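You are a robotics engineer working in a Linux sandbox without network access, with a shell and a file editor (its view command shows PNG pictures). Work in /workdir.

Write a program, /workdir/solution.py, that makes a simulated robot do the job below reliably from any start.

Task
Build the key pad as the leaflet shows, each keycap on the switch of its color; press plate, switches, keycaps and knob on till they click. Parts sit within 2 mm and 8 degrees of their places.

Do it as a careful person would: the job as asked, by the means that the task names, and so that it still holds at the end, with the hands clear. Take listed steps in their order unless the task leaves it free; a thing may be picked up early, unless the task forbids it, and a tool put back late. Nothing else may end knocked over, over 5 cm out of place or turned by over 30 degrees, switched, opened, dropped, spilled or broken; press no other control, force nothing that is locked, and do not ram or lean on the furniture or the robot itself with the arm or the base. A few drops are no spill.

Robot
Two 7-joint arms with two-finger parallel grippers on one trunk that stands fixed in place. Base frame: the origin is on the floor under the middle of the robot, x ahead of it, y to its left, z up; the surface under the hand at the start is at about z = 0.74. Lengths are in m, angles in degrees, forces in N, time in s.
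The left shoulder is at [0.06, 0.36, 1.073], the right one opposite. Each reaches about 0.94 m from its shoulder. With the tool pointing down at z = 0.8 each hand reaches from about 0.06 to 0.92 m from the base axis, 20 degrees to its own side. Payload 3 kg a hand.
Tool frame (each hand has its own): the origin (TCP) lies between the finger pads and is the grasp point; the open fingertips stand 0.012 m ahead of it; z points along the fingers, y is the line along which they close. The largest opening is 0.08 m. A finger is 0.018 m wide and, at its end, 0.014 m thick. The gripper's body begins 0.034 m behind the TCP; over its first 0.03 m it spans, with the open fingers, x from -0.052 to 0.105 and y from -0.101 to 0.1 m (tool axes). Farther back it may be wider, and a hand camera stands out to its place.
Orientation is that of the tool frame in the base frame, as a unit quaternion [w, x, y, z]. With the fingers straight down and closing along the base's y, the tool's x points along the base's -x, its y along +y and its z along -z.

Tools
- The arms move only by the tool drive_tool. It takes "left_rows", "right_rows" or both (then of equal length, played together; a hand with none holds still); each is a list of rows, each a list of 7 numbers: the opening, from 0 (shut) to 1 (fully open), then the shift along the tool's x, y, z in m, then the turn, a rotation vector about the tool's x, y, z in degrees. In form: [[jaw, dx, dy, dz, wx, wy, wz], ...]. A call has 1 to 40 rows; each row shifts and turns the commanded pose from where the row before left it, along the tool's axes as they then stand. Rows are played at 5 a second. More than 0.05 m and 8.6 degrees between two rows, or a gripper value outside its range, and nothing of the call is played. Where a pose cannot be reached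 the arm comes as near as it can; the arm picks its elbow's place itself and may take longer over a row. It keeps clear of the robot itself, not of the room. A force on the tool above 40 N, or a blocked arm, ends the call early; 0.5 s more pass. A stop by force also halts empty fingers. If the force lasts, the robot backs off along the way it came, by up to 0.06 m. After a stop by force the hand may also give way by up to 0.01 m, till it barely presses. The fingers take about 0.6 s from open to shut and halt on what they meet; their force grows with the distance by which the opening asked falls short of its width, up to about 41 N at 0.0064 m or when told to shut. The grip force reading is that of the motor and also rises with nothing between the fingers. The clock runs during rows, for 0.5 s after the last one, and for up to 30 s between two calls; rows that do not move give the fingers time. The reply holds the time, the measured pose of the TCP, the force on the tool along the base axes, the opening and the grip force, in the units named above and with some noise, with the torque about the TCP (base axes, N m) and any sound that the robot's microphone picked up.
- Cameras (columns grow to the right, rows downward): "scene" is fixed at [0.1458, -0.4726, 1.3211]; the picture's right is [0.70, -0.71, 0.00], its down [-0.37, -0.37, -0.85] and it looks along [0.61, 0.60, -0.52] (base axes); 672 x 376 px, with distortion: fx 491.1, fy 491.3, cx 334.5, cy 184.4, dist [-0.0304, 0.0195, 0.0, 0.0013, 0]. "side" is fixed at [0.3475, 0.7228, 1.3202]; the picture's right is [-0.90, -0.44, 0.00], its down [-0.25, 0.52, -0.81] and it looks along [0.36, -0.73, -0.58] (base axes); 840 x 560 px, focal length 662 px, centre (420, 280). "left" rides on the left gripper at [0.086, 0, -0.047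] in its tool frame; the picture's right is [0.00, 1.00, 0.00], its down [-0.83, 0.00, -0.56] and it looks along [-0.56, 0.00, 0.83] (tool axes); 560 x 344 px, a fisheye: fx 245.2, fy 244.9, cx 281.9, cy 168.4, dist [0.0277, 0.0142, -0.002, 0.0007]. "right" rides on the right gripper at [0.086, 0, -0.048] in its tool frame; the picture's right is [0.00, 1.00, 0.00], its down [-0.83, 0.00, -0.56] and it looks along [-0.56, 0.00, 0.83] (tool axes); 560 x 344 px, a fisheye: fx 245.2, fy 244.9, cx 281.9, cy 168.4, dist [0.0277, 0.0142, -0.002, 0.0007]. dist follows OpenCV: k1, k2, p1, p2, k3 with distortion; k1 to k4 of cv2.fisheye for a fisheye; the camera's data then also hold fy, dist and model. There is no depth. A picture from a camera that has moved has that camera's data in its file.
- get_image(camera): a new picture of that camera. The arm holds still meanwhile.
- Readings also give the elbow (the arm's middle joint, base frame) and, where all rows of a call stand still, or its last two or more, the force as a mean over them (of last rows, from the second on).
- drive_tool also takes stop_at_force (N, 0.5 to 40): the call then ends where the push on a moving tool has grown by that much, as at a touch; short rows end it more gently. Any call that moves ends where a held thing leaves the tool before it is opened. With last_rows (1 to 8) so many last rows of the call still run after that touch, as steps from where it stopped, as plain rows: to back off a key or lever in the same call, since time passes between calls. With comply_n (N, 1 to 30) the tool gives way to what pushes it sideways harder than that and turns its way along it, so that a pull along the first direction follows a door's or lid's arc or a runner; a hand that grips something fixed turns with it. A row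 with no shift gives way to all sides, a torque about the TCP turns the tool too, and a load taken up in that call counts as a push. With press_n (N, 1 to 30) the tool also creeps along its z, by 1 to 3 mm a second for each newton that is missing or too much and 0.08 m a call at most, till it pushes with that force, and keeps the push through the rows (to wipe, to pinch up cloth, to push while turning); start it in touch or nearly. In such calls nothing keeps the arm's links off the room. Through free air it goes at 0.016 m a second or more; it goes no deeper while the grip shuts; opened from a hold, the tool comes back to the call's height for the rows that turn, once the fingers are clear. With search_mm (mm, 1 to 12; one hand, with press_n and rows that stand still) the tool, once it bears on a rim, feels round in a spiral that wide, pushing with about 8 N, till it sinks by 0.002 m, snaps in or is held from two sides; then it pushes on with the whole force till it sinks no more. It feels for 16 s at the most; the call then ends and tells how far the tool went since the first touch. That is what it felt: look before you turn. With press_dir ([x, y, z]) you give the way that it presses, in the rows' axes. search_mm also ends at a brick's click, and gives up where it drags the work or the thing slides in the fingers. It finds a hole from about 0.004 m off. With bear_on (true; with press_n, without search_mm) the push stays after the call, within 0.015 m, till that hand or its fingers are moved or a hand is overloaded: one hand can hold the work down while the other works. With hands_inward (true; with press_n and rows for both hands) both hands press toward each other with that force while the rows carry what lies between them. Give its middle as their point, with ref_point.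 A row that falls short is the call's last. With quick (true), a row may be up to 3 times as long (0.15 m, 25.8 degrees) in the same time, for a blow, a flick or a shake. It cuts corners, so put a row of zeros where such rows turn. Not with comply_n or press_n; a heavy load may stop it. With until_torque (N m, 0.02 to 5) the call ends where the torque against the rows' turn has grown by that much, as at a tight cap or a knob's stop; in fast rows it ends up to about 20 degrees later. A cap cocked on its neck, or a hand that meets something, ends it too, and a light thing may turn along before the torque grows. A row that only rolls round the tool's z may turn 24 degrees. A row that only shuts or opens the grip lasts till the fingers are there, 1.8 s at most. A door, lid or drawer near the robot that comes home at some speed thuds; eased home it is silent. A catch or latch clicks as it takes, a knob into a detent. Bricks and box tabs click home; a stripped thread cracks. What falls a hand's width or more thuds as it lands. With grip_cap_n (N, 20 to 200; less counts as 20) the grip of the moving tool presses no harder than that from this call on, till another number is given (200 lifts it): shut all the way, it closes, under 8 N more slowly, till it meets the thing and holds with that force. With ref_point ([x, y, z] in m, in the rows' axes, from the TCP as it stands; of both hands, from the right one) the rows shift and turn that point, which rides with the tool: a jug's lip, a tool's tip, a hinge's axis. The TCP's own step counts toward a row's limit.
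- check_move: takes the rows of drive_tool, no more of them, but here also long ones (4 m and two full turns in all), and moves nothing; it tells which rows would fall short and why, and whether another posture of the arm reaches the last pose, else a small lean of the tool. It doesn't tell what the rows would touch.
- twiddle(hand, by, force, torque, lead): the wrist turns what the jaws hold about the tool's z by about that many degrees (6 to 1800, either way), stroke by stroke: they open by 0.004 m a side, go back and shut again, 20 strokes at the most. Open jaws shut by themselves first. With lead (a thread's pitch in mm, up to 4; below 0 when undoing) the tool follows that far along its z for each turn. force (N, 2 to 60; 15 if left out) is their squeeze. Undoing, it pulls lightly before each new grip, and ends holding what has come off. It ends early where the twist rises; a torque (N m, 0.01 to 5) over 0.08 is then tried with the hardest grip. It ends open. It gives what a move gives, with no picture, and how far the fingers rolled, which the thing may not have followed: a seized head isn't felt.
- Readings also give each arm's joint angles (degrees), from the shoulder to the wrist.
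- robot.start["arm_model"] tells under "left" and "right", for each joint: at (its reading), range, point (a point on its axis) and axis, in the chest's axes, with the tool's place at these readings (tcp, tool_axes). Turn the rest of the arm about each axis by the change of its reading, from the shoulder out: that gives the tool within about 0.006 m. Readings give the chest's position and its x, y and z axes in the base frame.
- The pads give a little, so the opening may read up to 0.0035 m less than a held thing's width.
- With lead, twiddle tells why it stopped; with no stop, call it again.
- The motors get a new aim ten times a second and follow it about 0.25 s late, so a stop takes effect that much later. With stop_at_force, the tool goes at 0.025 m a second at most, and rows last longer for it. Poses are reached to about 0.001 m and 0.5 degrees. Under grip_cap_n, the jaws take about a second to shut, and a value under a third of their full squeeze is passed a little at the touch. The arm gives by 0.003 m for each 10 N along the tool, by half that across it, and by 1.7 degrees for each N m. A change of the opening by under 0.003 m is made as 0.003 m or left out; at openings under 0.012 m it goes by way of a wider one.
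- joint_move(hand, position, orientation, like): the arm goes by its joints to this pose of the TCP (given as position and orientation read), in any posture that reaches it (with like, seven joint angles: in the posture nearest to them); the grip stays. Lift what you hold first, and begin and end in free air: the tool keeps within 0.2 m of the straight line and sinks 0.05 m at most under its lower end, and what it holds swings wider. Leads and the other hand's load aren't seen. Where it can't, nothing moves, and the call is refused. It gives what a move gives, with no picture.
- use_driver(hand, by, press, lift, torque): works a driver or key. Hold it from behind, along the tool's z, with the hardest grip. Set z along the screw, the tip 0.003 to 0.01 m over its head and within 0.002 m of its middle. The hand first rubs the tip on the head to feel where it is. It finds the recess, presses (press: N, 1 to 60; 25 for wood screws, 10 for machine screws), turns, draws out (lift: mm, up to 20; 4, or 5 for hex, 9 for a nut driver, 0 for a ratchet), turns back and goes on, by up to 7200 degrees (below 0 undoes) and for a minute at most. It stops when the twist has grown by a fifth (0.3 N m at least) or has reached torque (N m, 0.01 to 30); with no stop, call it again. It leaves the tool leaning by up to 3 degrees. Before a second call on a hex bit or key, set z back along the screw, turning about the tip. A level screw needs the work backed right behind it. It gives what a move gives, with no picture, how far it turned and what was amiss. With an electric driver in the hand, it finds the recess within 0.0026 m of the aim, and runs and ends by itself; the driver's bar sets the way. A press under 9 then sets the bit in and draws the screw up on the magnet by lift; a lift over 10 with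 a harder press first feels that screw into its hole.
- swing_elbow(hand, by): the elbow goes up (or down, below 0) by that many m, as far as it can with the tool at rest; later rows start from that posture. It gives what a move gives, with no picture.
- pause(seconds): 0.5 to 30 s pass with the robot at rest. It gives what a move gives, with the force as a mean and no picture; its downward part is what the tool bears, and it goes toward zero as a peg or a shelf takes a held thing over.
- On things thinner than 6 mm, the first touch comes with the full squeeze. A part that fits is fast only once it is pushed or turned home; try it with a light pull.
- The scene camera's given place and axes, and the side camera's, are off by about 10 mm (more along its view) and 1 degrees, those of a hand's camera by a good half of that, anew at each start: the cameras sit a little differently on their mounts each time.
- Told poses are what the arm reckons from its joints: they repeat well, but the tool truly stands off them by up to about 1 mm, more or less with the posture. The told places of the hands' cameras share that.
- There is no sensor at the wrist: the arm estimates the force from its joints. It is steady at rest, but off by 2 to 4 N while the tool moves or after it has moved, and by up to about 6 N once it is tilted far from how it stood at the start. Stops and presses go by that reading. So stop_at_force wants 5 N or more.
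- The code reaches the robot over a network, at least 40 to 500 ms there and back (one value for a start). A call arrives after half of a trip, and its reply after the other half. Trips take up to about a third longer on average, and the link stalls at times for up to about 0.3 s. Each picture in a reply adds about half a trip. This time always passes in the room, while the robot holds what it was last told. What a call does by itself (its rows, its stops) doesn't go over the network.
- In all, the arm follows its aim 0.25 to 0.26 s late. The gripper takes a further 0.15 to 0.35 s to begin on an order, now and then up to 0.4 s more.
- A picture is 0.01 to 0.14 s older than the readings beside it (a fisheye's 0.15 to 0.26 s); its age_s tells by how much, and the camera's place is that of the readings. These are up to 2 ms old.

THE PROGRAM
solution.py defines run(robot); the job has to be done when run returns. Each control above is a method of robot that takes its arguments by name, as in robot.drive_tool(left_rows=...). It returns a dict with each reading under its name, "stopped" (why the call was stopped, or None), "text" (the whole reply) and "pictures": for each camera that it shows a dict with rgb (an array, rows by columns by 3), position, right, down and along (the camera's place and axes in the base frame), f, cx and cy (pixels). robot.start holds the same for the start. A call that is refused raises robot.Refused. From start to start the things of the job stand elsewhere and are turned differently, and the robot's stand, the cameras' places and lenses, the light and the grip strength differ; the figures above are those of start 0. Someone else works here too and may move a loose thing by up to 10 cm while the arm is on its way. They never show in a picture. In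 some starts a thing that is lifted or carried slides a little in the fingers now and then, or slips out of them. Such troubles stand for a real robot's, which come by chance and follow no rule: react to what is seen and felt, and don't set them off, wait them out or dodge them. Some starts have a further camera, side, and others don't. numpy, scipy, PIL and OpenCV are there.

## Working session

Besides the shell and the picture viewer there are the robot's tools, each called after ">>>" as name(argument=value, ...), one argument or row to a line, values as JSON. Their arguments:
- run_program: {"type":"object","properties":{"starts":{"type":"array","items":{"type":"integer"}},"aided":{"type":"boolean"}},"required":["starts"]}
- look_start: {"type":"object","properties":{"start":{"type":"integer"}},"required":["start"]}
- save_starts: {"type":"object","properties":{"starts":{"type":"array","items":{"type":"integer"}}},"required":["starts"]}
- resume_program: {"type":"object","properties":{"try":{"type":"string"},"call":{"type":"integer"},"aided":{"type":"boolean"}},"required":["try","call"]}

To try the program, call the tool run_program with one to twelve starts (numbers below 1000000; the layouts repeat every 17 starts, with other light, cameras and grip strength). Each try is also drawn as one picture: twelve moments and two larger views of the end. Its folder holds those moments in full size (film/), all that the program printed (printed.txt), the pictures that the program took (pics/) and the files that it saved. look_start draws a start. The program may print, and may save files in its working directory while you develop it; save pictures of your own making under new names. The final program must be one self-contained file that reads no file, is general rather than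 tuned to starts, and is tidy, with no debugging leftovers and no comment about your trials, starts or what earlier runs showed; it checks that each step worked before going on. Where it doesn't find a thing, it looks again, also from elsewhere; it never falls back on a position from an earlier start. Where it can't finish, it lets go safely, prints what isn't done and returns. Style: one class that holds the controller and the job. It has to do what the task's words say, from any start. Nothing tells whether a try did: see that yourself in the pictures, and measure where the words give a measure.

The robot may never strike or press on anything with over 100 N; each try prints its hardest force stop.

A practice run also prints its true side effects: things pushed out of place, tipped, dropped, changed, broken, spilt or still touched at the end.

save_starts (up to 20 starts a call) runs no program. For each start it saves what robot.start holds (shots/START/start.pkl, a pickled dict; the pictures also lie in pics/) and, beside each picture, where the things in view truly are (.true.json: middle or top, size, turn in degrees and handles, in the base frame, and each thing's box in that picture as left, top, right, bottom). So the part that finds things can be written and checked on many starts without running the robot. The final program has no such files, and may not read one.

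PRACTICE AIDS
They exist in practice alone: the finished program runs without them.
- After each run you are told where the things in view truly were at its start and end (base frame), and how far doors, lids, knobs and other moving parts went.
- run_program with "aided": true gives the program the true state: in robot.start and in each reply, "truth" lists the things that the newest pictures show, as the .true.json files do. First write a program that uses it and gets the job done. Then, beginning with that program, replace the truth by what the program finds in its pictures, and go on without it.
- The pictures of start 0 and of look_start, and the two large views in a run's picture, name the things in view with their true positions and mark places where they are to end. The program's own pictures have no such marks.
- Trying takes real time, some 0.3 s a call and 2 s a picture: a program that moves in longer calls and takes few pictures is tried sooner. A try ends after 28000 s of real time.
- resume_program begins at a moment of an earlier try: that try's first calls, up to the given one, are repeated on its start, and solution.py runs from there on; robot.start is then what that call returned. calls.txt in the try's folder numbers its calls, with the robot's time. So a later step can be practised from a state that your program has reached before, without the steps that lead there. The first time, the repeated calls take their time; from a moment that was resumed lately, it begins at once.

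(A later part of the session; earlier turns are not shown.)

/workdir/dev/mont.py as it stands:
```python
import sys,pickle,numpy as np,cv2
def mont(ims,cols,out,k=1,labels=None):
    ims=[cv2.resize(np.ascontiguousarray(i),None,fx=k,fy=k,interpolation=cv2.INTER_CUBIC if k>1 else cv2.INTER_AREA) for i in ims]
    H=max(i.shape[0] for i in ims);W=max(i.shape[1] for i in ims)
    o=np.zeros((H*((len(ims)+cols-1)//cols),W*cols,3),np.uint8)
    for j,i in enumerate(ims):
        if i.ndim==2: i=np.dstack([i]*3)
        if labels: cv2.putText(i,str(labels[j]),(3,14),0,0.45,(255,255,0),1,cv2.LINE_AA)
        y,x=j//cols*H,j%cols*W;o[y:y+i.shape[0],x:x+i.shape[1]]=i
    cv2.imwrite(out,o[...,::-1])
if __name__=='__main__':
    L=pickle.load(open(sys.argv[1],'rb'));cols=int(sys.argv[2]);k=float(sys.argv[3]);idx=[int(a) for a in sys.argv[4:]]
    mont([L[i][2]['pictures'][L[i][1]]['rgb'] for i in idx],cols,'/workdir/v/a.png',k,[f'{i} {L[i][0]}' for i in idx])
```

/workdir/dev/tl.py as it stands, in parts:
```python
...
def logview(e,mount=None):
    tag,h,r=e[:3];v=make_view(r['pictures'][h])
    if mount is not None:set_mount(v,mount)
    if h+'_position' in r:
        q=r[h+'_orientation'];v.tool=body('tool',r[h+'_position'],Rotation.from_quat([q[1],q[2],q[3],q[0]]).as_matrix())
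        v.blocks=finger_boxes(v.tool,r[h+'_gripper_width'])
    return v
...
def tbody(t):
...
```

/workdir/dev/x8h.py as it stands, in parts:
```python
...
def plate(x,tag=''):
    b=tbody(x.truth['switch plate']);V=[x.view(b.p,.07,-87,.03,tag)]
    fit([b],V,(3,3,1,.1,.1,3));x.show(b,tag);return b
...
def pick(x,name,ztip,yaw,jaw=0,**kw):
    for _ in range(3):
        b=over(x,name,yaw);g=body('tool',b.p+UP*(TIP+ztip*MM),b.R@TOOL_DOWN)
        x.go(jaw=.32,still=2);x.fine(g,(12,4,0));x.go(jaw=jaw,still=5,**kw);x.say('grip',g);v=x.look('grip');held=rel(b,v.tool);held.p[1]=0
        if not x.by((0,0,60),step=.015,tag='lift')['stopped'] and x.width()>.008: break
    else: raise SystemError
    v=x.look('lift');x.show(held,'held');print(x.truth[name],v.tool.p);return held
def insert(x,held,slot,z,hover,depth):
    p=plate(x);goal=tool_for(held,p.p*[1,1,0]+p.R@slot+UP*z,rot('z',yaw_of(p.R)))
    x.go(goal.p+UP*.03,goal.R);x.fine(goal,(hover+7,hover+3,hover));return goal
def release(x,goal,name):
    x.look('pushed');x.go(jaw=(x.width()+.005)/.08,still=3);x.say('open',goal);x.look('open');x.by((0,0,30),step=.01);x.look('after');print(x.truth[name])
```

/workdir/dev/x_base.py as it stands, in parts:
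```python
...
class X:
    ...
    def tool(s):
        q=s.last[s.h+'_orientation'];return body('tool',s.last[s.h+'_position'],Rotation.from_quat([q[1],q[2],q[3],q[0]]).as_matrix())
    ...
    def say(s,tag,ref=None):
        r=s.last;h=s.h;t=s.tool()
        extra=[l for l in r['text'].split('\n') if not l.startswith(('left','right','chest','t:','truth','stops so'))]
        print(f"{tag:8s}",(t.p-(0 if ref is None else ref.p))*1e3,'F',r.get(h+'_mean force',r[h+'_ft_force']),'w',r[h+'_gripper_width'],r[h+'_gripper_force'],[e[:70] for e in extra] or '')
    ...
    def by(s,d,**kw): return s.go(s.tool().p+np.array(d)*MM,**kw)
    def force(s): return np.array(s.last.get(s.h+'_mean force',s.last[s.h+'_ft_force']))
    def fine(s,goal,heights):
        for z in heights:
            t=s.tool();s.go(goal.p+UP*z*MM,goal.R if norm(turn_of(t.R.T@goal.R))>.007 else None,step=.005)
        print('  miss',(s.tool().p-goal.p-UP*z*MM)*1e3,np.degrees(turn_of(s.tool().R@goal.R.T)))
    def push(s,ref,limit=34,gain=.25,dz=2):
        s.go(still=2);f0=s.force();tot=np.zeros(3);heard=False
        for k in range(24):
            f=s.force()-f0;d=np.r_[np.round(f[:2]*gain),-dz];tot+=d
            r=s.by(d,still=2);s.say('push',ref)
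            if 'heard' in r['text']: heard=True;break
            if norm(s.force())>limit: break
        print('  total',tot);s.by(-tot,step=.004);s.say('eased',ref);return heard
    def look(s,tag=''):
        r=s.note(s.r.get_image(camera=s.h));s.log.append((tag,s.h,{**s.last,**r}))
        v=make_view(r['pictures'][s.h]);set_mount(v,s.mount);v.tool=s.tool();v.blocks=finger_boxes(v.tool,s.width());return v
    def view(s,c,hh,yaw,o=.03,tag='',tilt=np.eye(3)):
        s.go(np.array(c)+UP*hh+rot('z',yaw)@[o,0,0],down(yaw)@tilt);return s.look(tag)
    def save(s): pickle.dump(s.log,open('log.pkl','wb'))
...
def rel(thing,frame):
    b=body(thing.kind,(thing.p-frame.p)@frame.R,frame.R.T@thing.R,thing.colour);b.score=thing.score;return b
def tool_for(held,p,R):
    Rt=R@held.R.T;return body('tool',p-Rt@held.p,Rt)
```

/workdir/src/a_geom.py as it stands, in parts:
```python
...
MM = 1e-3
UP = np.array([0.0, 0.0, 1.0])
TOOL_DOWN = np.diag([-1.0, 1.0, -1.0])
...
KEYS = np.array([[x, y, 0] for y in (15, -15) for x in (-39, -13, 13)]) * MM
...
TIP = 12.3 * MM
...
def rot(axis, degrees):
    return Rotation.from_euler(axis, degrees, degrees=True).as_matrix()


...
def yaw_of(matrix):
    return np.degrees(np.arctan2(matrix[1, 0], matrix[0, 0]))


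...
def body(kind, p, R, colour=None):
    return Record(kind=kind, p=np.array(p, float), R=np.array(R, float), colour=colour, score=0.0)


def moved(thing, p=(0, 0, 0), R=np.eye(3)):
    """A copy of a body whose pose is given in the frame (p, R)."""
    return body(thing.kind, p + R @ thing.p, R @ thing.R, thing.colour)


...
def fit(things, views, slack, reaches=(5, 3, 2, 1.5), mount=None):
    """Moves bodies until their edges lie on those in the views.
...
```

```bash
cd /workdir && head -40 runs/014_start3/printed.txt | cut -c1-160; tail -1 runs/014_start3/calls.txt
```

```text
    switch [684.32   9.02 740.  ] yaw 91.21 tilt 0.00 score 0.50
  miss [-0.22 -0.32 -0.1 ] [0.16 0.   0.25]
grip     [-0.12 -0.42  0.3 ] F [-0.22, 0.39, 0.25] w 0.0128 41.3 
lift     [683.9   9.2 819. ] F [-0.9, -0.8, -4.0] w 0.0128 41.0 
   held switch [ 0.36  0.   18.6 ] yaw -179.75 tilt 179.84 score 0.50
{'name': 'orange switch', 'centre': [0.684, 0.01, 0.808], 'size': [0.016, 0.016, 0.015], 'yaw': 92.0, 'tilt': 0, 'foot_top_z': [0.801, 0.816]} [0.68 0.01 0.82]
    plate [720.21 116.43 765.13] yaw -86.88 tilt 0.09 score 0.84
  miss [ 0.35  0.21 -0.48] [ 0.17 -0.16  0.04]
   down  [-0.05  0.01  3.02] F [-1.91, -0.21, 3.73] w 0.0125 41.4 
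push     [0.05 0.11 0.92] F [-1.91, 0.29, 4.22] w 0.0125 40.7 
push     [0.05 0.01 0.82] F [-3.5, 0.94, 7.72] w 0.0125 40.6 
push     [0.05 0.01 0.82] F [-5.43, 1.71, 11.65] w 0.0125 40.9 
push     [0.05 0.01 0.72] F [-4.18, 1.82, 14.59] w 0.0125 40.9 
push     [0.05 0.01 0.72] F [-2.23, 0.05, 17.11] w 0.0125 40.7 
push     [0.05 0.01 0.72] F [-4.13, 0.8, 21.06] w 0.0125 40.9 
push     [0.05 0.01 0.62] F [-2.92, 0.91, 24.02] w 0.0125 40.6 
push     [0.05 0.01 0.52] F [-4.71, 1.7, 27.88] w 0.0125 40.9 
push     [ 0.05  0.21 -0.18] F [-3.05, 1.87, 29.62] w 0.0125 41.4 ['heard: snap']
  total [ -4.   1. -18.]
eased    [-0.05  0.11 -0.08] F [0.3, -1.1, -3.3] w 0.0128 40.8 
open     [-0.05  0.01 -0.18] F [-1.49, -0.36, -0.24] w 0.0176 0.1 
{'name': 'orange switch', 'centre': [0.706, 0.13, 0.768], 'size': [0.016, 0.016, 0.015], 'yaw': 93.0, 'tilt': 0, 'foot_top_z': [0.76, 0.775]}
    keycap [686.28 -82.56 744.  ] yaw 12.78 tilt 0.00 score 0.59
  miss [-0.28  0.66 -0.2 ] [ 0.25 -0.05 -0.03]
z4 j0 {} [-0.28  0.66  4.1 ] F [-0.92, -0.4, 0.76] w 0.0165 41.1 
   later [-0.38  0.66  4.1 ] F [-0.86, -0.35, 1.05] w 0.0165 41.1 
    [0.747, 0.757] 0 0.0165
  miss [-0.18 -0.24  0.7 ] [ 0.25 -0.05 -0.03]
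z5 j0 {} [ 0.12 -1.14  9.7 ] F [-0.32, -0.11, 3.55] w 0.0 28.3 
   later [ 0.12 -1.14  9.7 ] F [-0.5, 0.0, 4.17] w 0.0 27.9 
    [0.744, 0.754] 0 0.0
  miss [-0.18  0.46 -0.2 ] [0.16 0.02 0.04]
z6 j16.5 {} [-0.18  0.66  6.2 ] F [-0.63, 1.32, -0.03] w 0.0167 3.4 
   later [-0.18  0.66  6.2 ] F [-0.55, 1.24, 0.04] w 0.0167 3.2 
    [0.744, 0.754] 0 0.0161
  miss [-0.18  0.06  0.4 ] [ 0.25 -0.05  0.04]
z6 j15.5 {} [ 0.22 -0.74  9.9 ] F [-1.15, -0.01, 3.57] w 0.0152 0.1 
   later [ 0.22 -0.84  9.8 ] F [-1.95, 0.35, 4.99] w 0.0152 0.0 
    [0.744, 0.754] 0 0.0154
  miss [-0.08 -0.04  0.5 ] [ 0.18 -0.14  0.04]
313 410.0 s get_image
```

```bash
cd /workdir
python3 - <<'E'
import sys;sys.path.insert(0,'dev')
from tl import *
M=np.array([-4.899e-3,-1.869e-3,5.58e-3,*np.radians([-0.304,0.303,-0.637])])
for run,name in (('014','yellow keycap'),('009','yellow keycap'),('013','yellow switch'),('009','yellow switch'),('013','green switch')):
    L=pickle.load(open(f'/workdir/runs/{run}_start3/log.pkl','rb'))
    for i,e in enumerate(L):
        if e[0]!=name: continue
        v=logview(e,M);b=tbody([t for t in e[2]['truth'] if t['name']==name][0]);p0=b.p.copy()
        fit([b],[v],(3,3,.01,.1,.1,5));print(run,i,name,(b.p-p0)*1e3,'%.2f'%b.score,'age',e[2]['pictures']['left']['age_s'],'cam',((v.told_p-v.tool.p)@v.tool.R*1e3),v.tool.p*1e3,e[2]['t'])
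E
```

```text
014 10 yellow keycap [ 0.317 -0.447  0.   ] 0.98 age 0.243 cam [ 85.337   0.039 -47.298] [ 683.8 -101.7  812.7] 287.5
014 11 yellow keycap [ 1.479 -0.727 -0.   ] 0.94 age 0.232 cam [ 84.869   1.102 -47.989] [ 694.1 -121.2  794.6] 289.1
014 12 yellow keycap [ 0.55  -0.597 -0.   ] 0.96 age 0.211 cam [ 85.01    0.422 -47.631] [685.7 -81.6 782.7] 290.7
009 37 yellow keycap [ 0.752 -1.436 -0.   ] 1.00 age 0.242 cam [ 85.538   0.027 -47.479] [721.  -46.3 814.5] 434.0
009 38 yellow keycap [ 0.974 -0.95  -0.   ] 1.00 age 0.231 cam [ 85.17    0.205 -46.974] [731.8 -64.7 796.7] 435.6
009 39 yellow keycap [ 1.095 -1.605  0.   ] 1.00 age 0.22 cam [ 85.182  -0.01  -47.283] [722.4 -26.1 784.5] 437.4
013 10 yellow switch [ 0.559 -0.311  0.   ] 0.59 age 0.234 cam [ 85.401   0.453 -47.339] [ 614.1 -145.5  814. ] 202.0
013 11 yellow switch [ 1.14   0.984 -0.   ] 0.55 age 0.223 cam [ 85.799   0.867 -47.663] [ 615.1 -165.7  794.1] 203.4
013 12 yellow switch [ 0.028 -0.909 -0.   ] 0.69 age 0.235 cam [ 84.73    0.475 -47.879] [ 615.4 -123.9  784.6] 205.0
009 13 yellow switch [ 0.158 -0.054  0.   ] 0.57 age 0.21 cam [ 85.588   0.145 -47.409] [ 635.2 -123.6  820.5] 255.8
009 14 yellow switch [ 0.306 -0.251 -0.   ] 0.93 age 0.239 cam [ 85.391   0.171 -47.309] [ 635.5 -123.1  820.7] 257.0
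009 15 yellow switch [ 0.059 -0.541 -0.   ] 0.97 age 0.224 cam [ 84.959   0.271 -47.438] [636.3 -83.9 810.5] 258.7
013 1 green switch [ 0.55  -0.013  0.   ] 0.85 age 0.224 cam [ 85.402   0.423 -47.702] [644.6 -65.7 814.2] 154.9
013 2 green switch [ 0.164 -0.606  0.   ] 0.76 age 0.233 cam [ 85.393   0.724 -47.5  ] [622.  -76.2 794.4] 157.1
013 3 green switch [ 0.293 -0.174  0.   ] 0.66 age 0.222 cam [ 85.279   0.551 -47.254] [645.8 -44.8 784. ] 158.8
```

```bash
cd /workdir
sed -i 's/down(yaw)@tilt);return/down(yaw)@tilt,still=4);return/' dev/x_base.py
cat > dev/x12.py <<'E'
def go(x):
    x.look()
    name,slot='yellow keycap',1
    held=pick(x,name,3.4,-90);goal=insert(x,held,KEYS[slot],.771,8,0)
    for d in ((0,0),(1,0),(-1,0),(0,1),(0,-1),(2,0),(-2,0),(0,2),(0,-2),(3,0)):
        x.by((*d,0));x.say(f'{d}',goal);x.by((0,0,-7),step=.002,still=2);x.say('   down',goal);x.by((0,0,7));x.by((-d[0],-d[1],0))
    x.by((0,0,30));goal=insert(x,held,KEYS[slot],.771,8,0)
    for k in range(4): x.by((0,0,-2),step=.002,still=2);x.say('   down',goal)
    x.look('in');print(x.truth[name])
    x.push(goal);release(x,goal,name)
    plate(x,'end')
E
cat src/a_geom.py dev/x_base.py dev/x8h.py dev/x12.py > solution.py
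```

```text
(no output)
```

>>> resume_program(
  try="014_start3",
  call=313,
  aided=true,
)

```text
start 3: the program ran to its end; ended at 522 s after 89 calls; force stops 0; side effects: none; picture: runs/015_start3/film.png
truly, at the start (base frame, m): pad base middle [0.72, 0.118, 0.754], turned -87.0 degrees; pad circuit board middle [0.746, 0.308, 0.768], turned -92.0 degrees; switch plate middle [0.651, 0.312, 0.757], turned -92.0 degrees; red switch middle [0.607, -0.064, 0.752], turned 87.0 degrees; yellow switch middle [0.615, -0.125, 0.752], turned -90.0 degrees; blue switch middle [0.658, -0.161, 0.752], turned -8.0 degrees; green switch middle [0.646, -0.045, 0.752], turned -38.0 degrees; orange switch middle [0.684, 0.009, 0.748], turned 90.0 degrees; purple switch middle [0.615, -0.081, 0.752], turned -90.0 degrees; red keycap middle [0.608, -0.156, 0.749], turned -7.0 degrees; yellow keycap middle [0.685, -0.082, 0.749], turned 14.0 degrees; blue keycap middle [0.739, -0.026, 0.749], turned 11.0 degrees; green keycap middle [0.722, -0.096, 0.749], turned 85.0 degrees; orange keycap middle [0.677, -0.126, 0.749], turned -29.0 degrees; purple keycap middle [0.68, -0.045, 0.749], turned -165.0 degrees; volume knob middle [0.733, -0.162, 0.752], turned 115.0 degrees
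truly, at the end (base frame, m): pad base middle [0.721, 0.118, 0.754], turned -87.0 degrees; pad circuit board middle [0.721, 0.118, 0.77], turned -87.0 degrees; switch plate middle [0.721, 0.118, 0.763], turned -87.0 degrees; red switch middle [0.608, -0.064, 0.752], turned 87.0 degrees; yellow switch middle [0.736, 0.132, 0.768], turned -87.0 degrees; blue switch middle [0.658, -0.161, 0.752], turned -8.0 degrees; green switch middle [0.704, 0.156, 0.768], turned 3.0 degrees; orange switch middle [0.706, 0.13, 0.768], turned 93.0 degrees; purple switch middle [0.615, -0.081, 0.752], turned -90.0 degrees; red keycap middle [0.608, -0.156, 0.749], turned -7.0 degrees; yellow keycap middle [0.736, 0.132, 0.776], turned 3.0 degrees; blue keycap middle [0.739, -0.026, 0.749], turned 11.0 degrees; green keycap middle [0.722, -0.096, 0.749], turned 85.0 degrees; orange keycap middle [0.677, -0.126, 0.749], turned -29.0 degrees; purple keycap middle [0.68, -0.045, 0.749], turned -165.0 degrees; volume knob middle [0.733, -0.162, 0.752], turned 115.0 degrees
 F [-0.77, 2.92, 2.27] w 0.0169 40.9 
(1, 0)   [ 0.83 -0.65  7.82] F [-0.7, -1.0, -3.1] w 0.0169 41.4 
   down  [ 0.43 -0.45  2.22] F [-1.72, 0.4, 2.61] w 0.0169 41.0 
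(-1, 0)  [-1.67 -1.15  7.92] F [0.5, 0.2, -1.3] w 0.0169 40.8 
   down  [-0.97 -0.75  1.72] F [1.43, 0.19, 1.7] w 0.0169 40.6 
(0, 1)   [0.03 0.05 7.72] F [-0.1, -1.2, -0.9] w 0.0169 40.8 
   down  [-0.47 -0.05  1.72] F [-1.14, -1.38, 1.87] w 0.0169 40.6 
(0, -1)  [-0.67 -1.95  7.82] F [-0.4, 1.1, -2.0] w 0.0169 40.7 
   down  [-0.67 -1.45  1.62] F [-0.5, 1.02, -0.57] w 0.0169 41.2 
(2, 0)   [ 1.73 -0.85  8.52] F [-1.3, 0.1, -1.8] w 0.0169 41.2 
   down  [ 1.83 -1.05  4.32] F [-0.18, 0.37, 2.42] w 0.0169 40.9 
(-2, 0)  [-2.27 -0.65  8.42] F [-0.1, 0.0, -2.3] w 0.0169 41.0 
   down  [-2.07 -0.65  2.32] F [-0.29, -0.39, 0.64] w 0.0169 40.7 
(0, 2)   [-0.17  1.35  8.92] F [-0.6, -0.3, -1.2] w 0.0169 40.9 
   down  [-0.17  1.05  3.62] F [-0.08, -0.37, 3.14] w 0.0169 41.5 
(0, -2)  [-0.67 -2.65  9.02] F [-0.6, 0.4, -1.2] w 0.0169 40.6 
   down  [-0.37 -2.55  3.92] F [-1.42, 0.58, 3.07] w 0.0169 41.1 
(3, 0)   [ 1.93 -1.05  9.32] F [-1.6, -0.4, -2.6] w 0.0169 40.9 
   down  [ 2.73 -0.95  4.02] F [-1.96, 2.17, 3.39] w 0.0169 41.0 
    plate [721.26 117.6  765.02] yaw -86.81 tilt 0.11 score 0.78
  miss [ 0.02 -0.38  0.32] [0.18 0.14 0.05]
   down  [-0.08 -0.28  6.02] F [-0.2, -0.42, -0.01] w 0.0169 40.7 
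   down  [ 0.02 -0.38  3.62] F [0.01, -1.0, -0.52] w 0.0169 40.9 
   down  [ 0.02 -0.18  1.72] F [-0.05, 0.19, -0.4] w 0.0169 41.2 
   down  [ 0.32 -0.18  1.62] F [-1.19, 0.75, 2.99] w 0.0169 40.5 
{'name': 'yellow keycap', 'centre': [0.736, 0.132, 0.778], 'size': [0.018, 0.018, 0.01], 'yaw': 3.0, 'tilt': 0, 'foot_top_z': [0.773, 0.782]}
push     [ 0.32 -0.28  1.62] F [-3.35, 1.42, 6.9] w 0.0169 40.9 
push     [ 0.32 -0.28  1.52] F [-2.57, 1.66, 9.62] w 0.0169 40.6 
push     [ 0.32 -0.28  1.52] F [-4.23, 2.31, 13.24] w 0.0169 41.4 
push     [ 0.32 -0.28  1.42] F [-3.55, 2.64, 15.96] w 0.0169 41.5 
push     [ 0.32 -0.28  1.32] F [-2.6, 2.79, 18.31] w 0.0169 41.0 
push     [ 0.12 -0.28  0.62] F [-3.32, 1.48, 19.36] w 0.0169 41.2 ['heard: snap']
  total [ -3.   1. -12.]
eased    [ 0.32 -0.38  0.62] F [-0.8, 0.3, 2.2] w 0.0167 40.6 
open     [ 0.32 -0.38 -0.58] F [-0.13, 0.23, 0.74] w 0.0218 0.1 
{'name': 'yellow keycap', 'centre': [0.736, 0.132, 0.776], 'size': [0.018, 0.018, 0.01], 'yaw': 3.0, 'tilt': 0, 'foot_top_z': [0.772, 0.781]}
   end plate [721.34 117.22 765.09] yaw -86.84 tilt 0.09 score 0.77
```

```bash
cd /workdir && head -32 runs/015_start3/printed.txt | cut -c1-160; tail -1 runs/015_start3/calls.txt
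```

```text
    keycap [683.96 -82.47 744.  ] yaw 13.23 tilt 0.00 score 0.87
  miss [-0.36 -0.53  0.1 ] [-0.21 -0.27  0.  ]
grip     [-0.36 -0.53  0.1 ] F [0.48, -0.27, 0.28] w 0.0169 41.3 
lift     [684.3 -83.3 820.1] F [-0.4, 0.7, -2.8] w 0.0169 41.3 
   held keycap [ 0.51  0.   15.8 ] yaw -180.00 tilt 179.66 score 0.87
{'name': 'yellow keycap', 'centre': [0.684, -0.082, 0.809], 'size': [0.018, 0.018, 0.01], 'yaw': 13.0, 'tilt': 0, 'foot_top_z': [0.804, 0.814]} [ 0.68 -0.08  0.
    plate [721.47 116.76 765.15] yaw -87.17 tilt 0.10 score 0.79
  miss [-0.37 -0.85 -0.88] [ 0.1   0.22 -0.08]
(0, 0)   [-0.37 -0.85  7.22] F [-0.02, 1.32, -0.57] w 0.0169 40.6 
   down  [-0.07 -0.15  1.62] F [-0.77, 2.92, 2.27] w 0.0169 40.9 
(1, 0)   [ 0.83 -0.65  7.82] F [-0.7, -1.0, -3.1] w 0.0169 41.4 
   down  [ 0.43 -0.45  2.22] F [-1.72, 0.4, 2.61] w 0.0169 41.0 
(-1, 0)  [-1.67 -1.15  7.92] F [0.5, 0.2, -1.3] w 0.0169 40.8 
   down  [-0.97 -0.75  1.72] F [1.43, 0.19, 1.7] w 0.0169 40.6 
(0, 1)   [0.03 0.05 7.72] F [-0.1, -1.2, -0.9] w 0.0169 40.8 
   down  [-0.47 -0.05  1.72] F [-1.14, -1.38, 1.87] w 0.0169 40.6 
(0, -1)  [-0.67 -1.95  7.82] F [-0.4, 1.1, -2.0] w 0.0169 40.7 
   down  [-0.67 -1.45  1.62] F [-0.5, 1.02, -0.57] w 0.0169 41.2 
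(2, 0)   [ 1.73 -0.85  8.52] F [-1.3, 0.1, -1.8] w 0.0169 41.2 
   down  [ 1.83 -1.05  4.32] F [-0.18, 0.37, 2.42] w 0.0169 40.9 
(-2, 0)  [-2.27 -0.65  8.42] F [-0.1, 0.0, -2.3] w 0.0169 41.0 
   down  [-2.07 -0.65  2.32] F [-0.29, -0.39, 0.64] w 0.0169 40.7 
(0, 2)   [-0.17  1.35  8.92] F [-0.6, -0.3, -1.2] w 0.0169 40.9 
   down  [-0.17  1.05  3.62] F [-0.08, -0.37, 3.14] w 0.0169 41.5 
(0, -2)  [-0.67 -2.65  9.02] F [-0.6, 0.4, -1.2] w 0.0169 40.6 
   down  [-0.37 -2.55  3.92] F [-1.42, 0.58, 3.07] w 0.0169 41.1 
(3, 0)   [ 1.93 -1.05  9.32] F [-1.6, -0.4, -2.6] w 0.0169 40.9 
   down  [ 2.73 -0.95  4.02] F [-1.96, 2.17, 3.39] w 0.0169 41.0 
    plate [721.26 117.6  765.02] yaw -86.81 tilt 0.11 score 0.78
  miss [ 0.02 -0.38  0.32] [0.18 0.14 0.05]
   down  [-0.08 -0.28  6.02] F [-0.2, -0.42, -0.01] w 0.0169 40.7 
   down  [ 0.02 -0.38  3.62] F [0.01, -1.0, -0.52] w 0.0169 40.9 
402 521.8 s get_image
```

```bash
cd /workdir
cat > dev/x13.py <<'E'
def go(x):
    x.look()
    name,slot='orange keycap',4
    held=pick(x,name,3.6,-100);goal=insert(x,held,KEYS[slot],.7716,10,0);x.look('over')
    for k in range(8): x.by((0,0,-1),step=.002,still=3);x.say('   down',goal)
    x.look('in');print(x.truth[name])
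    x.by((0,0,10));x.look()
E
cat src/a_geom.py dev/x_base.py dev/x8h.py dev/x13.py > solution.py
```

```text
(no output)
```

>>> resume_program(
  try="015_start3",
  call=402,
  aided=true,
)

```text
start 3: the program ran to its end; ended at 565 s after 34 calls; force stops 0; side effects: pad key orange is still touched; picture: runs/016_start3/film.png
truly, at the start (base frame, m): pad base middle [0.72, 0.118, 0.754], turned -87.0 degrees; pad circuit board middle [0.746, 0.308, 0.768], turned -92.0 degrees; switch plate middle [0.651, 0.312, 0.757], turned -92.0 degrees; red switch middle [0.607, -0.064, 0.752], turned 87.0 degrees; yellow switch middle [0.615, -0.125, 0.752], turned -90.0 degrees; blue switch middle [0.658, -0.161, 0.752], turned -8.0 degrees; green switch middle [0.646, -0.045, 0.752], turned -38.0 degrees; orange switch middle [0.684, 0.009, 0.748], turned 90.0 degrees; purple switch middle [0.615, -0.081, 0.752], turned -90.0 degrees; red keycap middle [0.608, -0.156, 0.749], turned -7.0 degrees; yellow keycap middle [0.685, -0.082, 0.749], turned 14.0 degrees; blue keycap middle [0.739, -0.026, 0.749], turned 11.0 degrees; green keycap middle [0.722, -0.096, 0.749], turned 85.0 degrees; orange keycap middle [0.677, -0.126, 0.749], turned -29.0 degrees; purple keycap middle [0.68, -0.045, 0.749], turned -165.0 degrees; volume knob middle [0.733, -0.162, 0.752], turned 115.0 degrees
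truly, at the end (base frame, m): pad base middle [0.721, 0.118, 0.754], turned -87.0 degrees; pad circuit board middle [0.721, 0.118, 0.77], turned -87.0 degrees; switch plate middle [0.721, 0.118, 0.763], turned -87.0 degrees; red switch middle [0.608, -0.064, 0.752], turned 87.0 degrees; yellow switch middle [0.736, 0.132, 0.768], turned -87.0 degrees; blue switch middle [0.658, -0.161, 0.752], turned -8.0 degrees; green switch middle [0.704, 0.156, 0.768], turned 3.0 degrees; orange switch middle [0.706, 0.13, 0.768], turned 93.0 degrees; purple switch middle [0.615, -0.081, 0.752], turned -90.0 degrees; red keycap middle [0.608, -0.156, 0.749], turned -7.0 degrees; yellow keycap middle [0.736, 0.132, 0.776], turned 3.0 degrees; blue keycap middle [0.739, -0.026, 0.749], turned 11.0 degrees; green keycap middle [0.722, -0.096, 0.749], turned 85.0 degrees; orange keycap middle [0.706, 0.13, 0.789], turned 3.0 degrees; purple keycap middle [0.68, -0.045, 0.749], turned -165.0 degrees; volume knob middle [0.733, -0.162, 0.752], turned 115.0 degrees
    keycap [ 677.91 -126.39  744.  ] yaw -28.36 tilt 0.01 score 0.94
  miss [ 0.19 -0.11 -0.1 ] [-0.06  0.1  -0.14]
grip     [ 0.29 -0.11 -0.1 ] F [-0.09, 0.85, -1.15] w 0.0169 41.3 
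lift     [ 678.6 -126.5  819.5] F [-0.9, 1.0, -1.9] w 0.0169 41.1 
   held keycap [-0.01  0.   15.8 ] yaw 179.86 tilt 179.89 score 0.94
{'name': 'orange keycap', 'centre': [0.678, -0.126, 0.809], 'size': [0.018, 0.018, 0.01], 'yaw': -29.0, 'tilt': 0, 'foot_top_z': [0.804, 0.814]} [ 0.68 -0.13  0.82]
    plate [721.68 117.13 764.9 ] yaw -86.86 tilt 0.08 score 0.74
  miss [-0.4   0.67  0.72] [-0.31  0.02 -0.25]
   down  [-0.4   0.87  9.82] F [0.29, -2.1, -0.66] w 0.0169 41.6 
   down  [-0.4   0.47  8.42] F [0.1, -2.08, -0.42] w 0.0169 40.8 
   down  [-0.2   0.47  7.22] F [-0.45, -2.0, -0.48] w 0.0169 41.0 
   down  [-0.4   0.77  6.32] F [-1.04, -1.94, -0.37] w 0.0169 41.3 
   down  [-0.6   0.87  5.92] F [-1.73, -1.72, 1.33] w 0.0169 41.3 
   down  [-1.1   0.57  4.82] F [-1.49, -1.8, 0.58] w 0.0169 40.7 
   down  [-1.2   0.47  3.92] F [-1.4, -2.0, 0.57] w 0.0169 41.2 
   down  [-0.9   0.37  3.52] F [-3.38, -1.34, 1.82] w 0.0169 41.5 
{'name': 'orange keycap', 'centre': [0.705, 0.13, 0.78], 'size': [0.018, 0.018, 0.01], 'yaw': 3.0, 'tilt': 0, 'foot_top_z': [0.775, 0.785]}
```

```bash
cd /workdir && tail -22 runs/016_start3/calls.txt | tr '\n' ';'; python3 - <<'E'
import sys;sys.path.insert(0,'dev')
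from tl import *
L=pickle.load(open('/workdir/runs/016_start3/log.pkl','rb'))
idx=range(len(L)-6,len(L))
mont([L[i][2]['pictures']['left']['rgb'][150:344,170:390] for i in idx],3,'v/a.png',2.6,[f'{i} {L[i][0]}' for i in idx])
E
```

```text
415 540.1 s drive_tool;416 540.3 s get_image;417 542.1 s drive_tool;418 542.3 s get_image;419 545.5 s drive_tool;420 545.8 s get_image;421 547.2 s drive_tool;422 548.7 s drive_tool;423 549.8 s drive_tool;424 550.9 s drive_tool;425 551.1 s get_image;426 552.7 s drive_tool;427 554.3 s drive_tool;428 555.8 s drive_tool;429 557.3 s drive_tool;430 558.8 s drive_tool;431 560.3 s drive_tool;432 561.9 s drive_tool;433 563.4 s drive_tool;434 563.6 s get_image;435 564.8 s drive_tool;436 565.0 s get_image;
```

View /workdir/v/a.png

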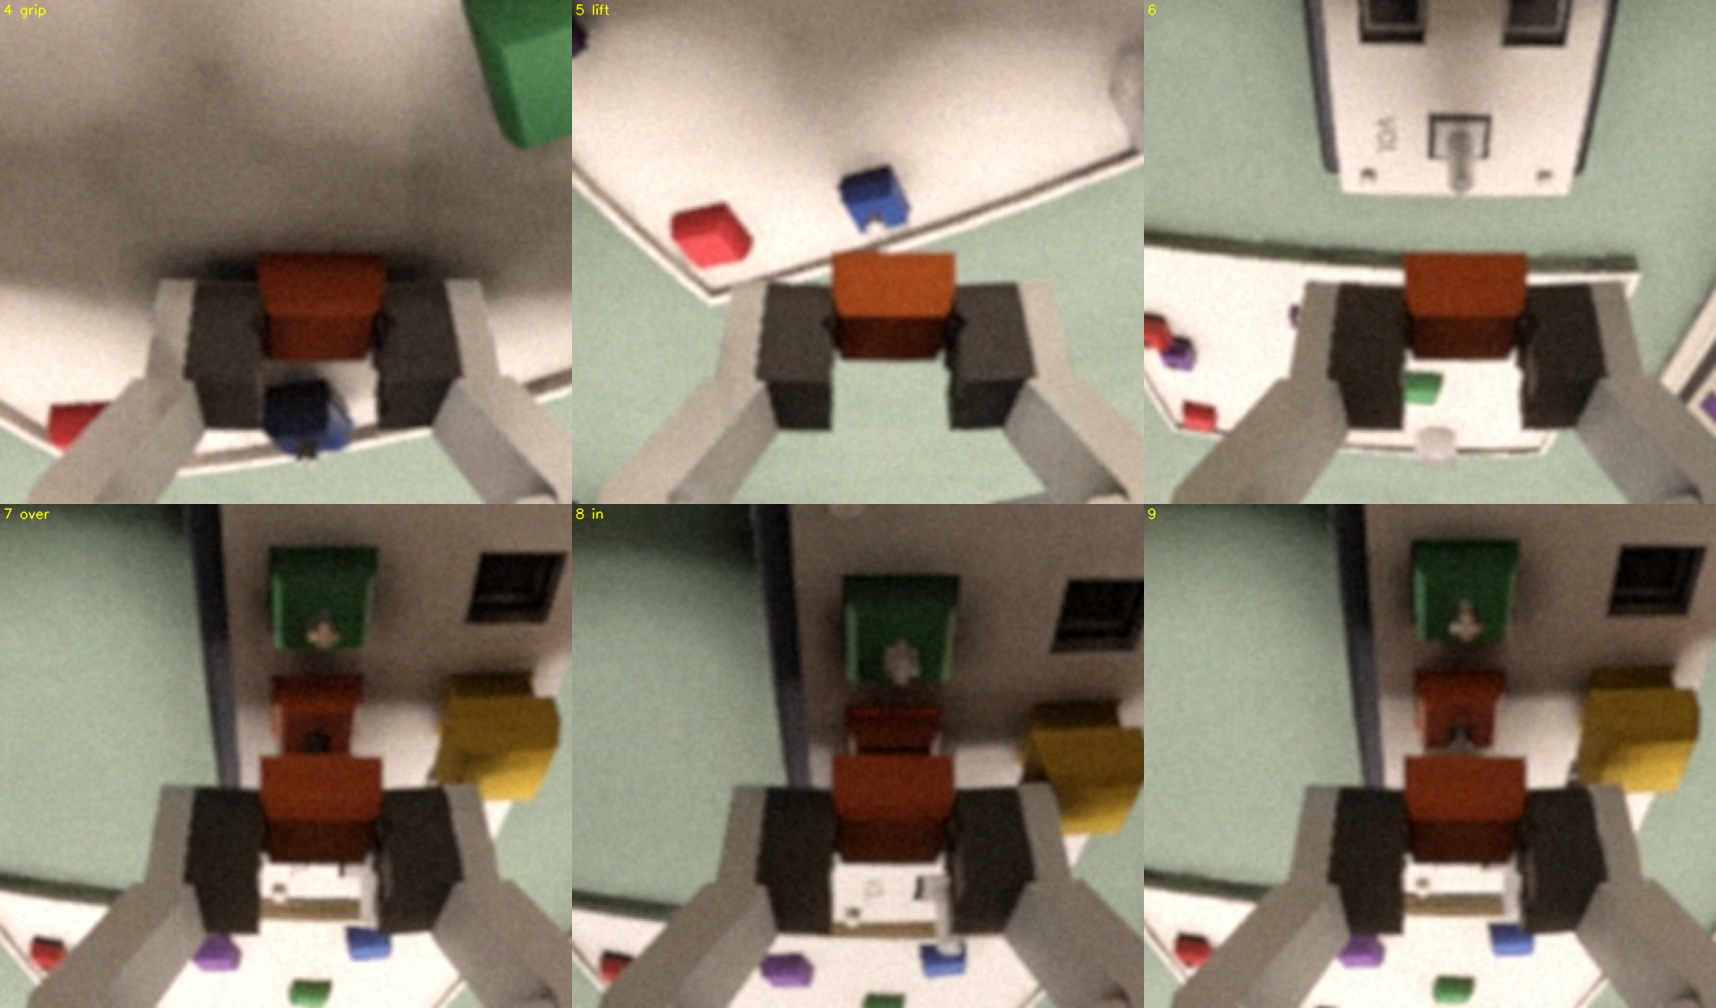

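```bash
cd /workdir && cat > dev/x14.py <<'E'
def go(x):
    x.jaw=0;x.look();name,slot='orange keycap',4
    held=body('keycap',[0,0,.0158],np.diag([-1,1,-1.]));x.by((0,0,20))
    T=[(0,6.8,0,0),(0,6.8,1,0),(0,6.8,0,-1),(0,6.8,0,1),(0,7.8,1,1),(0,6.8,-1.6,0),(8,3.8,0,0),(8,3.8,1,0),(8,3.8,0,-1),(8,3.8,0,1),(8,3.8,-1,1),(10,2.5,0,0),(10,2.5,0,-1),(10,2.5,0,1),(0,6.8,0,0)]
    for k,(th,h,dx,dy) in enumerate(T):
        p=plate(x);R=rot('z',yaw_of(p.R));seat=p.p*[1,1,0]+R@KEYS[slot]+UP*.7716
        goal=tool_for(held,seat+R@[dx*MM,dy*MM,h*MM],R@rot('x',th))
        x.go(goal.p+UP*.02,goal.R,still=3);x.fine(goal,(8,4,0));x.go(still=2);t=x.tool();c=moved(held,t.p,t.R);print('TRIAL',th,h,dx,dy,'cap at',(c.p-seat)@R*1e3,x.force())
        x.go(jaw=.0200/.08,still=4);x.say('open',goal);x.by((0,0,20),step=.005);x.look('dropped');c=x.truth[name];print('   RESULT',c['foot_top_z'],c['tilt'],c['yaw'],(np.array(c['centre'])-seat)[:2]*1e3)
        if c['foot_top_z'][0]<.77: return
        if k==len(T)-1: break
        b=body('keycap',seat+UP*MM,R@rot('z',90));
        if c['foot_top_z'][0]>.774: b.p=np.r_[c['centre'][:2],c['foot_top_z'][0]]
        g=body('tool',b.p+UP*(TIP+3.5*MM),b.R@TOOL_DOWN);x.go(g.p+UP*.02,g.R,jaw=.3,still=3);x.fine(g,(8,4,0));x.go(jaw=0,still=4);held=rel(b,x.tool());held.p[1]=0;held.R=np.diag([-1,1,-1.])
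        x.by((0,0,25),step=.005);x.say('regrip')
    g=body('tool',seat+UP*(TIP+9.9*MM),R@TOOL_DOWN);x.go(g.p+UP*.01,g.R,jaw=0,still=4);x.fine(g,(5,2));x.push(g);x.by((0,0,30));x.look();print(x.truth[name])
E
cat src/a_geom.py dev/x_base.py dev/x8h.py dev/x14.py > solution.py
```

```text
(no output)
```

>>> resume_program(
  try="016_start3",
  call=424,
  aided=true,
)

```text
start 3: the program ran to its end; ended at 643 s after 60 calls; force stops 0; side effects: none; picture: runs/017_start3/film.png
truly, at the start (base frame, m): pad base middle [0.72, 0.118, 0.754], turned -87.0 degrees; pad circuit board middle [0.746, 0.308, 0.768], turned -92.0 degrees; switch plate middle [0.651, 0.312, 0.757], turned -92.0 degrees; red switch middle [0.607, -0.064, 0.752], turned 87.0 degrees; yellow switch middle [0.615, -0.125, 0.752], turned -90.0 degrees; blue switch middle [0.658, -0.161, 0.752], turned -8.0 degrees; green switch middle [0.646, -0.045, 0.752], turned -38.0 degrees; orange switch middle [0.684, 0.009, 0.748], turned 90.0 degrees; purple switch middle [0.615, -0.081, 0.752], turned -90.0 degrees; red keycap middle [0.608, -0.156, 0.749], turned -7.0 degrees; yellow keycap middle [0.685, -0.082, 0.749], turned 14.0 degrees; blue keycap middle [0.739, -0.026, 0.749], turned 11.0 degrees; green keycap middle [0.722, -0.096, 0.749], turned 85.0 degrees; orange keycap middle [0.677, -0.126, 0.749], turned -29.0 degrees; purple keycap middle [0.68, -0.045, 0.749], turned -165.0 degrees; volume knob middle [0.733, -0.162, 0.752], turned 115.0 degrees
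truly, at the end (base frame, m): pad base middle [0.723, 0.118, 0.754], turned -88.0 degrees; pad circuit board middle [0.723, 0.118, 0.77], turned -88.0 degrees; switch plate middle [0.723, 0.118, 0.763], turned -88.0 degrees; red switch middle [0.608, -0.064, 0.752], turned 87.0 degrees; yellow switch middle [0.737, 0.131, 0.768], turned -88.0 degrees; blue switch middle [0.658, -0.161, 0.752], turned -8.0 degrees; green switch middle [0.706, 0.156, 0.768], turned 2.0 degrees; orange switch middle [0.707, 0.13, 0.768], turned 93.0 degrees; purple switch middle [0.615, -0.081, 0.752], turned -90.0 degrees; red keycap middle [0.608, -0.156, 0.749], turned -7.0 degrees; yellow keycap middle [0.737, 0.131, 0.776], turned 2.0 degrees; blue keycap middle [0.739, -0.026, 0.749], turned 11.0 degrees; green keycap middle [0.722, -0.096, 0.749], turned 85.0 degrees; orange keycap middle [0.607, 0.098, 0.745], turned -50.0 degrees; purple keycap middle [0.68, -0.045, 0.749], turned -165.0 degrees; volume knob middle [0.733, -0.162, 0.752], turned 115.0 degrees
    plate [721.41 117.34 764.95] yaw -86.83 tilt 0.08 score 0.75
  miss [-0.42  0.01  0.6 ] [0.08 0.08 0.16]
TRIAL 0 6.8 0 0 cap at [-0.05 -0.34  7.5 ] [ 0.16 -1.43 -0.73]
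open     [-0.32  0.01  0.7 ] F [0.18, -1.43, -0.72] w 0.0198 0.0 
   RESULT [0.773, 0.782] 0 3.0 [0.28 0.51]
  miss [-0.32  0.01  0.1 ] [-0.23 -0.01 -0.08]
regrip   [705.4 129.2 813.8] F [-0.3, -1.3, -2.7] w 0.0165 40.7 
    plate [721.52 116.99 765.12] yaw -86.78 tilt 0.09 score 0.74
  miss [0.35 0.17 0.6 ] [-0.16 -0.    0.19]
TRIAL 0 6.8 1 0 cap at [0.9  0.46 7.4 ] [-0.39 -0.28 -0.66]
open     [0.35 0.17 0.6 ] F [-0.42, -0.29, -0.65] w 0.0205 0.1 
   RESULT [0.773, 0.782] 0 -86.0 [0.19 0.88]
  miss [0.29 0.38 0.1 ] [ 0.   -0.11 -0.24]
regrip   [705.8 129.  812.9] F [-0.1, 0.5, -2.7] w 0.0169 40.9 
    plate [721.5  117.32 765.08] yaw -86.81 tilt 0.15 score 0.75
  miss [-0.23 -0.15 -0.3 ] [-0.25  0.07  0.13]
TRIAL 0 6.8 0 -1 cap at [ 0.11 -1.25  6.5 ] [-0.74  0.68 -1.52]
open     [-0.23 -0.15 -0.3 ] F [-1.31, 0.16, -1.33] w 0.0198 0.1 
   RESULT [0.773, 0.782] 0 -177.0 [1.2  0.53]
  miss [ 0.4   0.53 -0.7 ] [-0.11 -0.   -0.1 ]
regrip   [706.2 129.6 812.6] F [-0.4, -1.3, -3.7] w 0.0169 41.2 
    plate [722.36 117.29 764.76] yaw -87.13 tilt 0.06 score 0.80
  miss [-0.54  0.45 -0.3 ] [-0.    0.16 -0.11]
TRIAL 0 6.8 0 1 cap at [-0.48  0.54  6.6 ] [ 0.01 -0.19 -0.01]
open     [-1.34  0.45  0.  ] F [-2.36, 0.25, 0.42] w 0.0196 0.0 
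   RESULT [0.74, 0.75] 0 -50.0 [-99.72 -31.52]
```

```bash
cd /workdir && grep "TRIAL\|RESULT\|regrip" runs/017_start3/printed.txt | cut -c1-110; tail -1 runs/017_start3/calls.txt
```

```text
TRIAL 0 6.8 0 0 cap at [-0.05 -0.34  7.5 ] [ 0.16 -1.43 -0.73]
   RESULT [0.773, 0.782] 0 3.0 [0.28 0.51]
regrip   [705.4 129.2 813.8] F [-0.3, -1.3, -2.7] w 0.0165 40.7 
TRIAL 0 6.8 1 0 cap at [0.9  0.46 7.4 ] [-0.39 -0.28 -0.66]
   RESULT [0.773, 0.782] 0 -86.0 [0.19 0.88]
regrip   [705.8 129.  812.9] F [-0.1, 0.5, -2.7] w 0.0169 40.9 
TRIAL 0 6.8 0 -1 cap at [ 0.11 -1.25  6.5 ] [-0.74  0.68 -1.52]
   RESULT [0.773, 0.782] 0 -177.0 [1.2  0.53]
regrip   [706.2 129.6 812.6] F [-0.4, -1.3, -3.7] w 0.0169 41.2 
TRIAL 0 6.8 0 1 cap at [-0.48  0.54  6.6 ] [ 0.01 -0.19 -0.01]
   RESULT [0.74, 0.75] 0 -50.0 [-99.72 -31.52]
484 642.8 s get_image
```

```bash
cd /workdir && tail -6 runs/017_start3/calls.txt | tr '\n' ';'; cat > dev/x15.py <<'E'
def go(x):
    x.jaw=.25;name='orange keycap'
    def rep(tag):
        x.look(tag);print(tag,[(n,x.truth[n]['centre'],x.truth[n]['tilt'],x.truth[n]['yaw']) for n in (name,'pad base')]);x.say(tag)
    rep('opened')
    for k in range(5): x.by((0,0,2),step=.005);rep('up')
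E
cat src/a_geom.py dev/x_base.py dev/x8h.py dev/x15.py > solution.py
```

```text
479 636.3 s drive_tool;480 637.4 s drive_tool;481 638.8 s drive_tool;482 640.9 s drive_tool;483 642.6 s drive_tool;484 642.8 s get_image;
```

>>> resume_program(
  try="017_start3",
  call=482,
  aided=true,
)

```text
start 3: the program ran to its end; ended at 650 s after 11 calls; force stops 0; side effects: none; picture: runs/018_start3/film.png
truly, at the start (base frame, m): pad base middle [0.72, 0.118, 0.754], turned -87.0 degrees; pad circuit board middle [0.746, 0.308, 0.768], turned -92.0 degrees; switch plate middle [0.651, 0.312, 0.757], turned -92.0 degrees; red switch middle [0.607, -0.064, 0.752], turned 87.0 degrees; yellow switch middle [0.615, -0.125, 0.752], turned -90.0 degrees; blue switch middle [0.658, -0.161, 0.752], turned -8.0 degrees; green switch middle [0.646, -0.045, 0.752], turned -38.0 degrees; orange switch middle [0.684, 0.009, 0.748], turned 90.0 degrees; purple switch middle [0.615, -0.081, 0.752], turned -90.0 degrees; red keycap middle [0.608, -0.156, 0.749], turned -7.0 degrees; yellow keycap middle [0.685, -0.082, 0.749], turned 14.0 degrees; blue keycap middle [0.739, -0.026, 0.749], turned 11.0 degrees; green keycap middle [0.722, -0.096, 0.749], turned 85.0 degrees; orange keycap middle [0.677, -0.126, 0.749], turned -29.0 degrees; purple keycap middle [0.68, -0.045, 0.749], turned -165.0 degrees; volume knob middle [0.733, -0.162, 0.752], turned 115.0 degrees
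truly, at the end (base frame, m): pad base middle [0.722, 0.118, 0.754], turned -88.0 degrees; pad circuit board middle [0.722, 0.118, 0.77], turned -87.0 degrees; switch plate middle [0.722, 0.118, 0.763], turned -88.0 degrees; red switch middle [0.608, -0.064, 0.752], turned 87.0 degrees; yellow switch middle [0.737, 0.131, 0.768], turned -88.0 degrees; blue switch middle [0.658, -0.161, 0.752], turned -8.0 degrees; green switch middle [0.706, 0.156, 0.768], turned 3.0 degrees; orange switch middle [0.707, 0.13, 0.768], turned 93.0 degrees; purple switch middle [0.615, -0.081, 0.752], turned -90.0 degrees; red keycap middle [0.608, -0.156, 0.749], turned -7.0 degrees; yellow keycap middle [0.737, 0.131, 0.776], turned 3.0 degrees; blue keycap middle [0.739, -0.026, 0.749], turned 11.0 degrees; green keycap middle [0.722, -0.096, 0.749], turned 85.0 degrees; orange keycap middle [0.727, 0.104, 0.77], turned 28.0 degrees; purple keycap middle [0.68, -0.045, 0.749], turned -165.0 degrees; volume knob middle [0.733, -0.162, 0.752], turned 115.0 degrees
opened [('orange keycap', [0.727, 0.104, 0.77], 0, 28.0), ('pad base', [0.722, 0.118, 0.754], 0, -88.0)]
opened   [732.6 100.6 805.9] F [0.17, 0.35, -0.46] w 0.0198 0.2 
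up [('orange keycap', [0.727, 0.104, 0.77], 0, 28.0), ('pad base', [0.722, 0.118, 0.754], 0, -88.0)]
up       [732.5 100.6 808.1] F [-0.4, 0.3, -2.3] w 0.0198 0.1 
up [('orange keycap', [0.727, 0.104, 0.77], 0, 28.0), ('pad base', [0.722, 0.118, 0.754], 0, -88.0)]
up       [732.5 100.5 810.1] F [0.2, 0.0, -3.5] w 0.0198 0.1 
up [('orange keycap', [0.727, 0.104, 0.77], 0, 28.0), ('pad base', [0.722, 0.118, 0.754], 0, -88.0)]
up       [732.7 100.7 811.9] F [-0.1, 0.5, -3.9] w 0.0198 0.1 
up [('orange keycap', [0.727, 0.104, 0.77], 0, 28.0), ('pad base', [0.722, 0.118, 0.754], 0, -88.0)]
up       [733.7 100.8 814. ] F [-0.6, -0.2, -2.8] w 0.0198 0.0 
up [('orange keycap', [0.727, 0.104, 0.77], 0, 28.0), ('pad base', [0.722, 0.118, 0.754], 0, -88.0)]
up       [733.6 100.5 816. ] F [-0.3, -0.4, -2.5] w 0.0198 0.0
```

```bash
cd /workdir && python3 - <<'E'
import sys;sys.path.insert(0,'dev')
from tl import *
L=pickle.load(open('/workdir/runs/018_start3/log.pkl','rb'))
idx=range(0,6)
mont([L[i][2]['pictures']['left']['rgb'][120:344,100:400] for i in idx],3,'v/a.png',2,[f'{i} {L[i][0]}' for i in idx])
E
```

```text
(no output)
```

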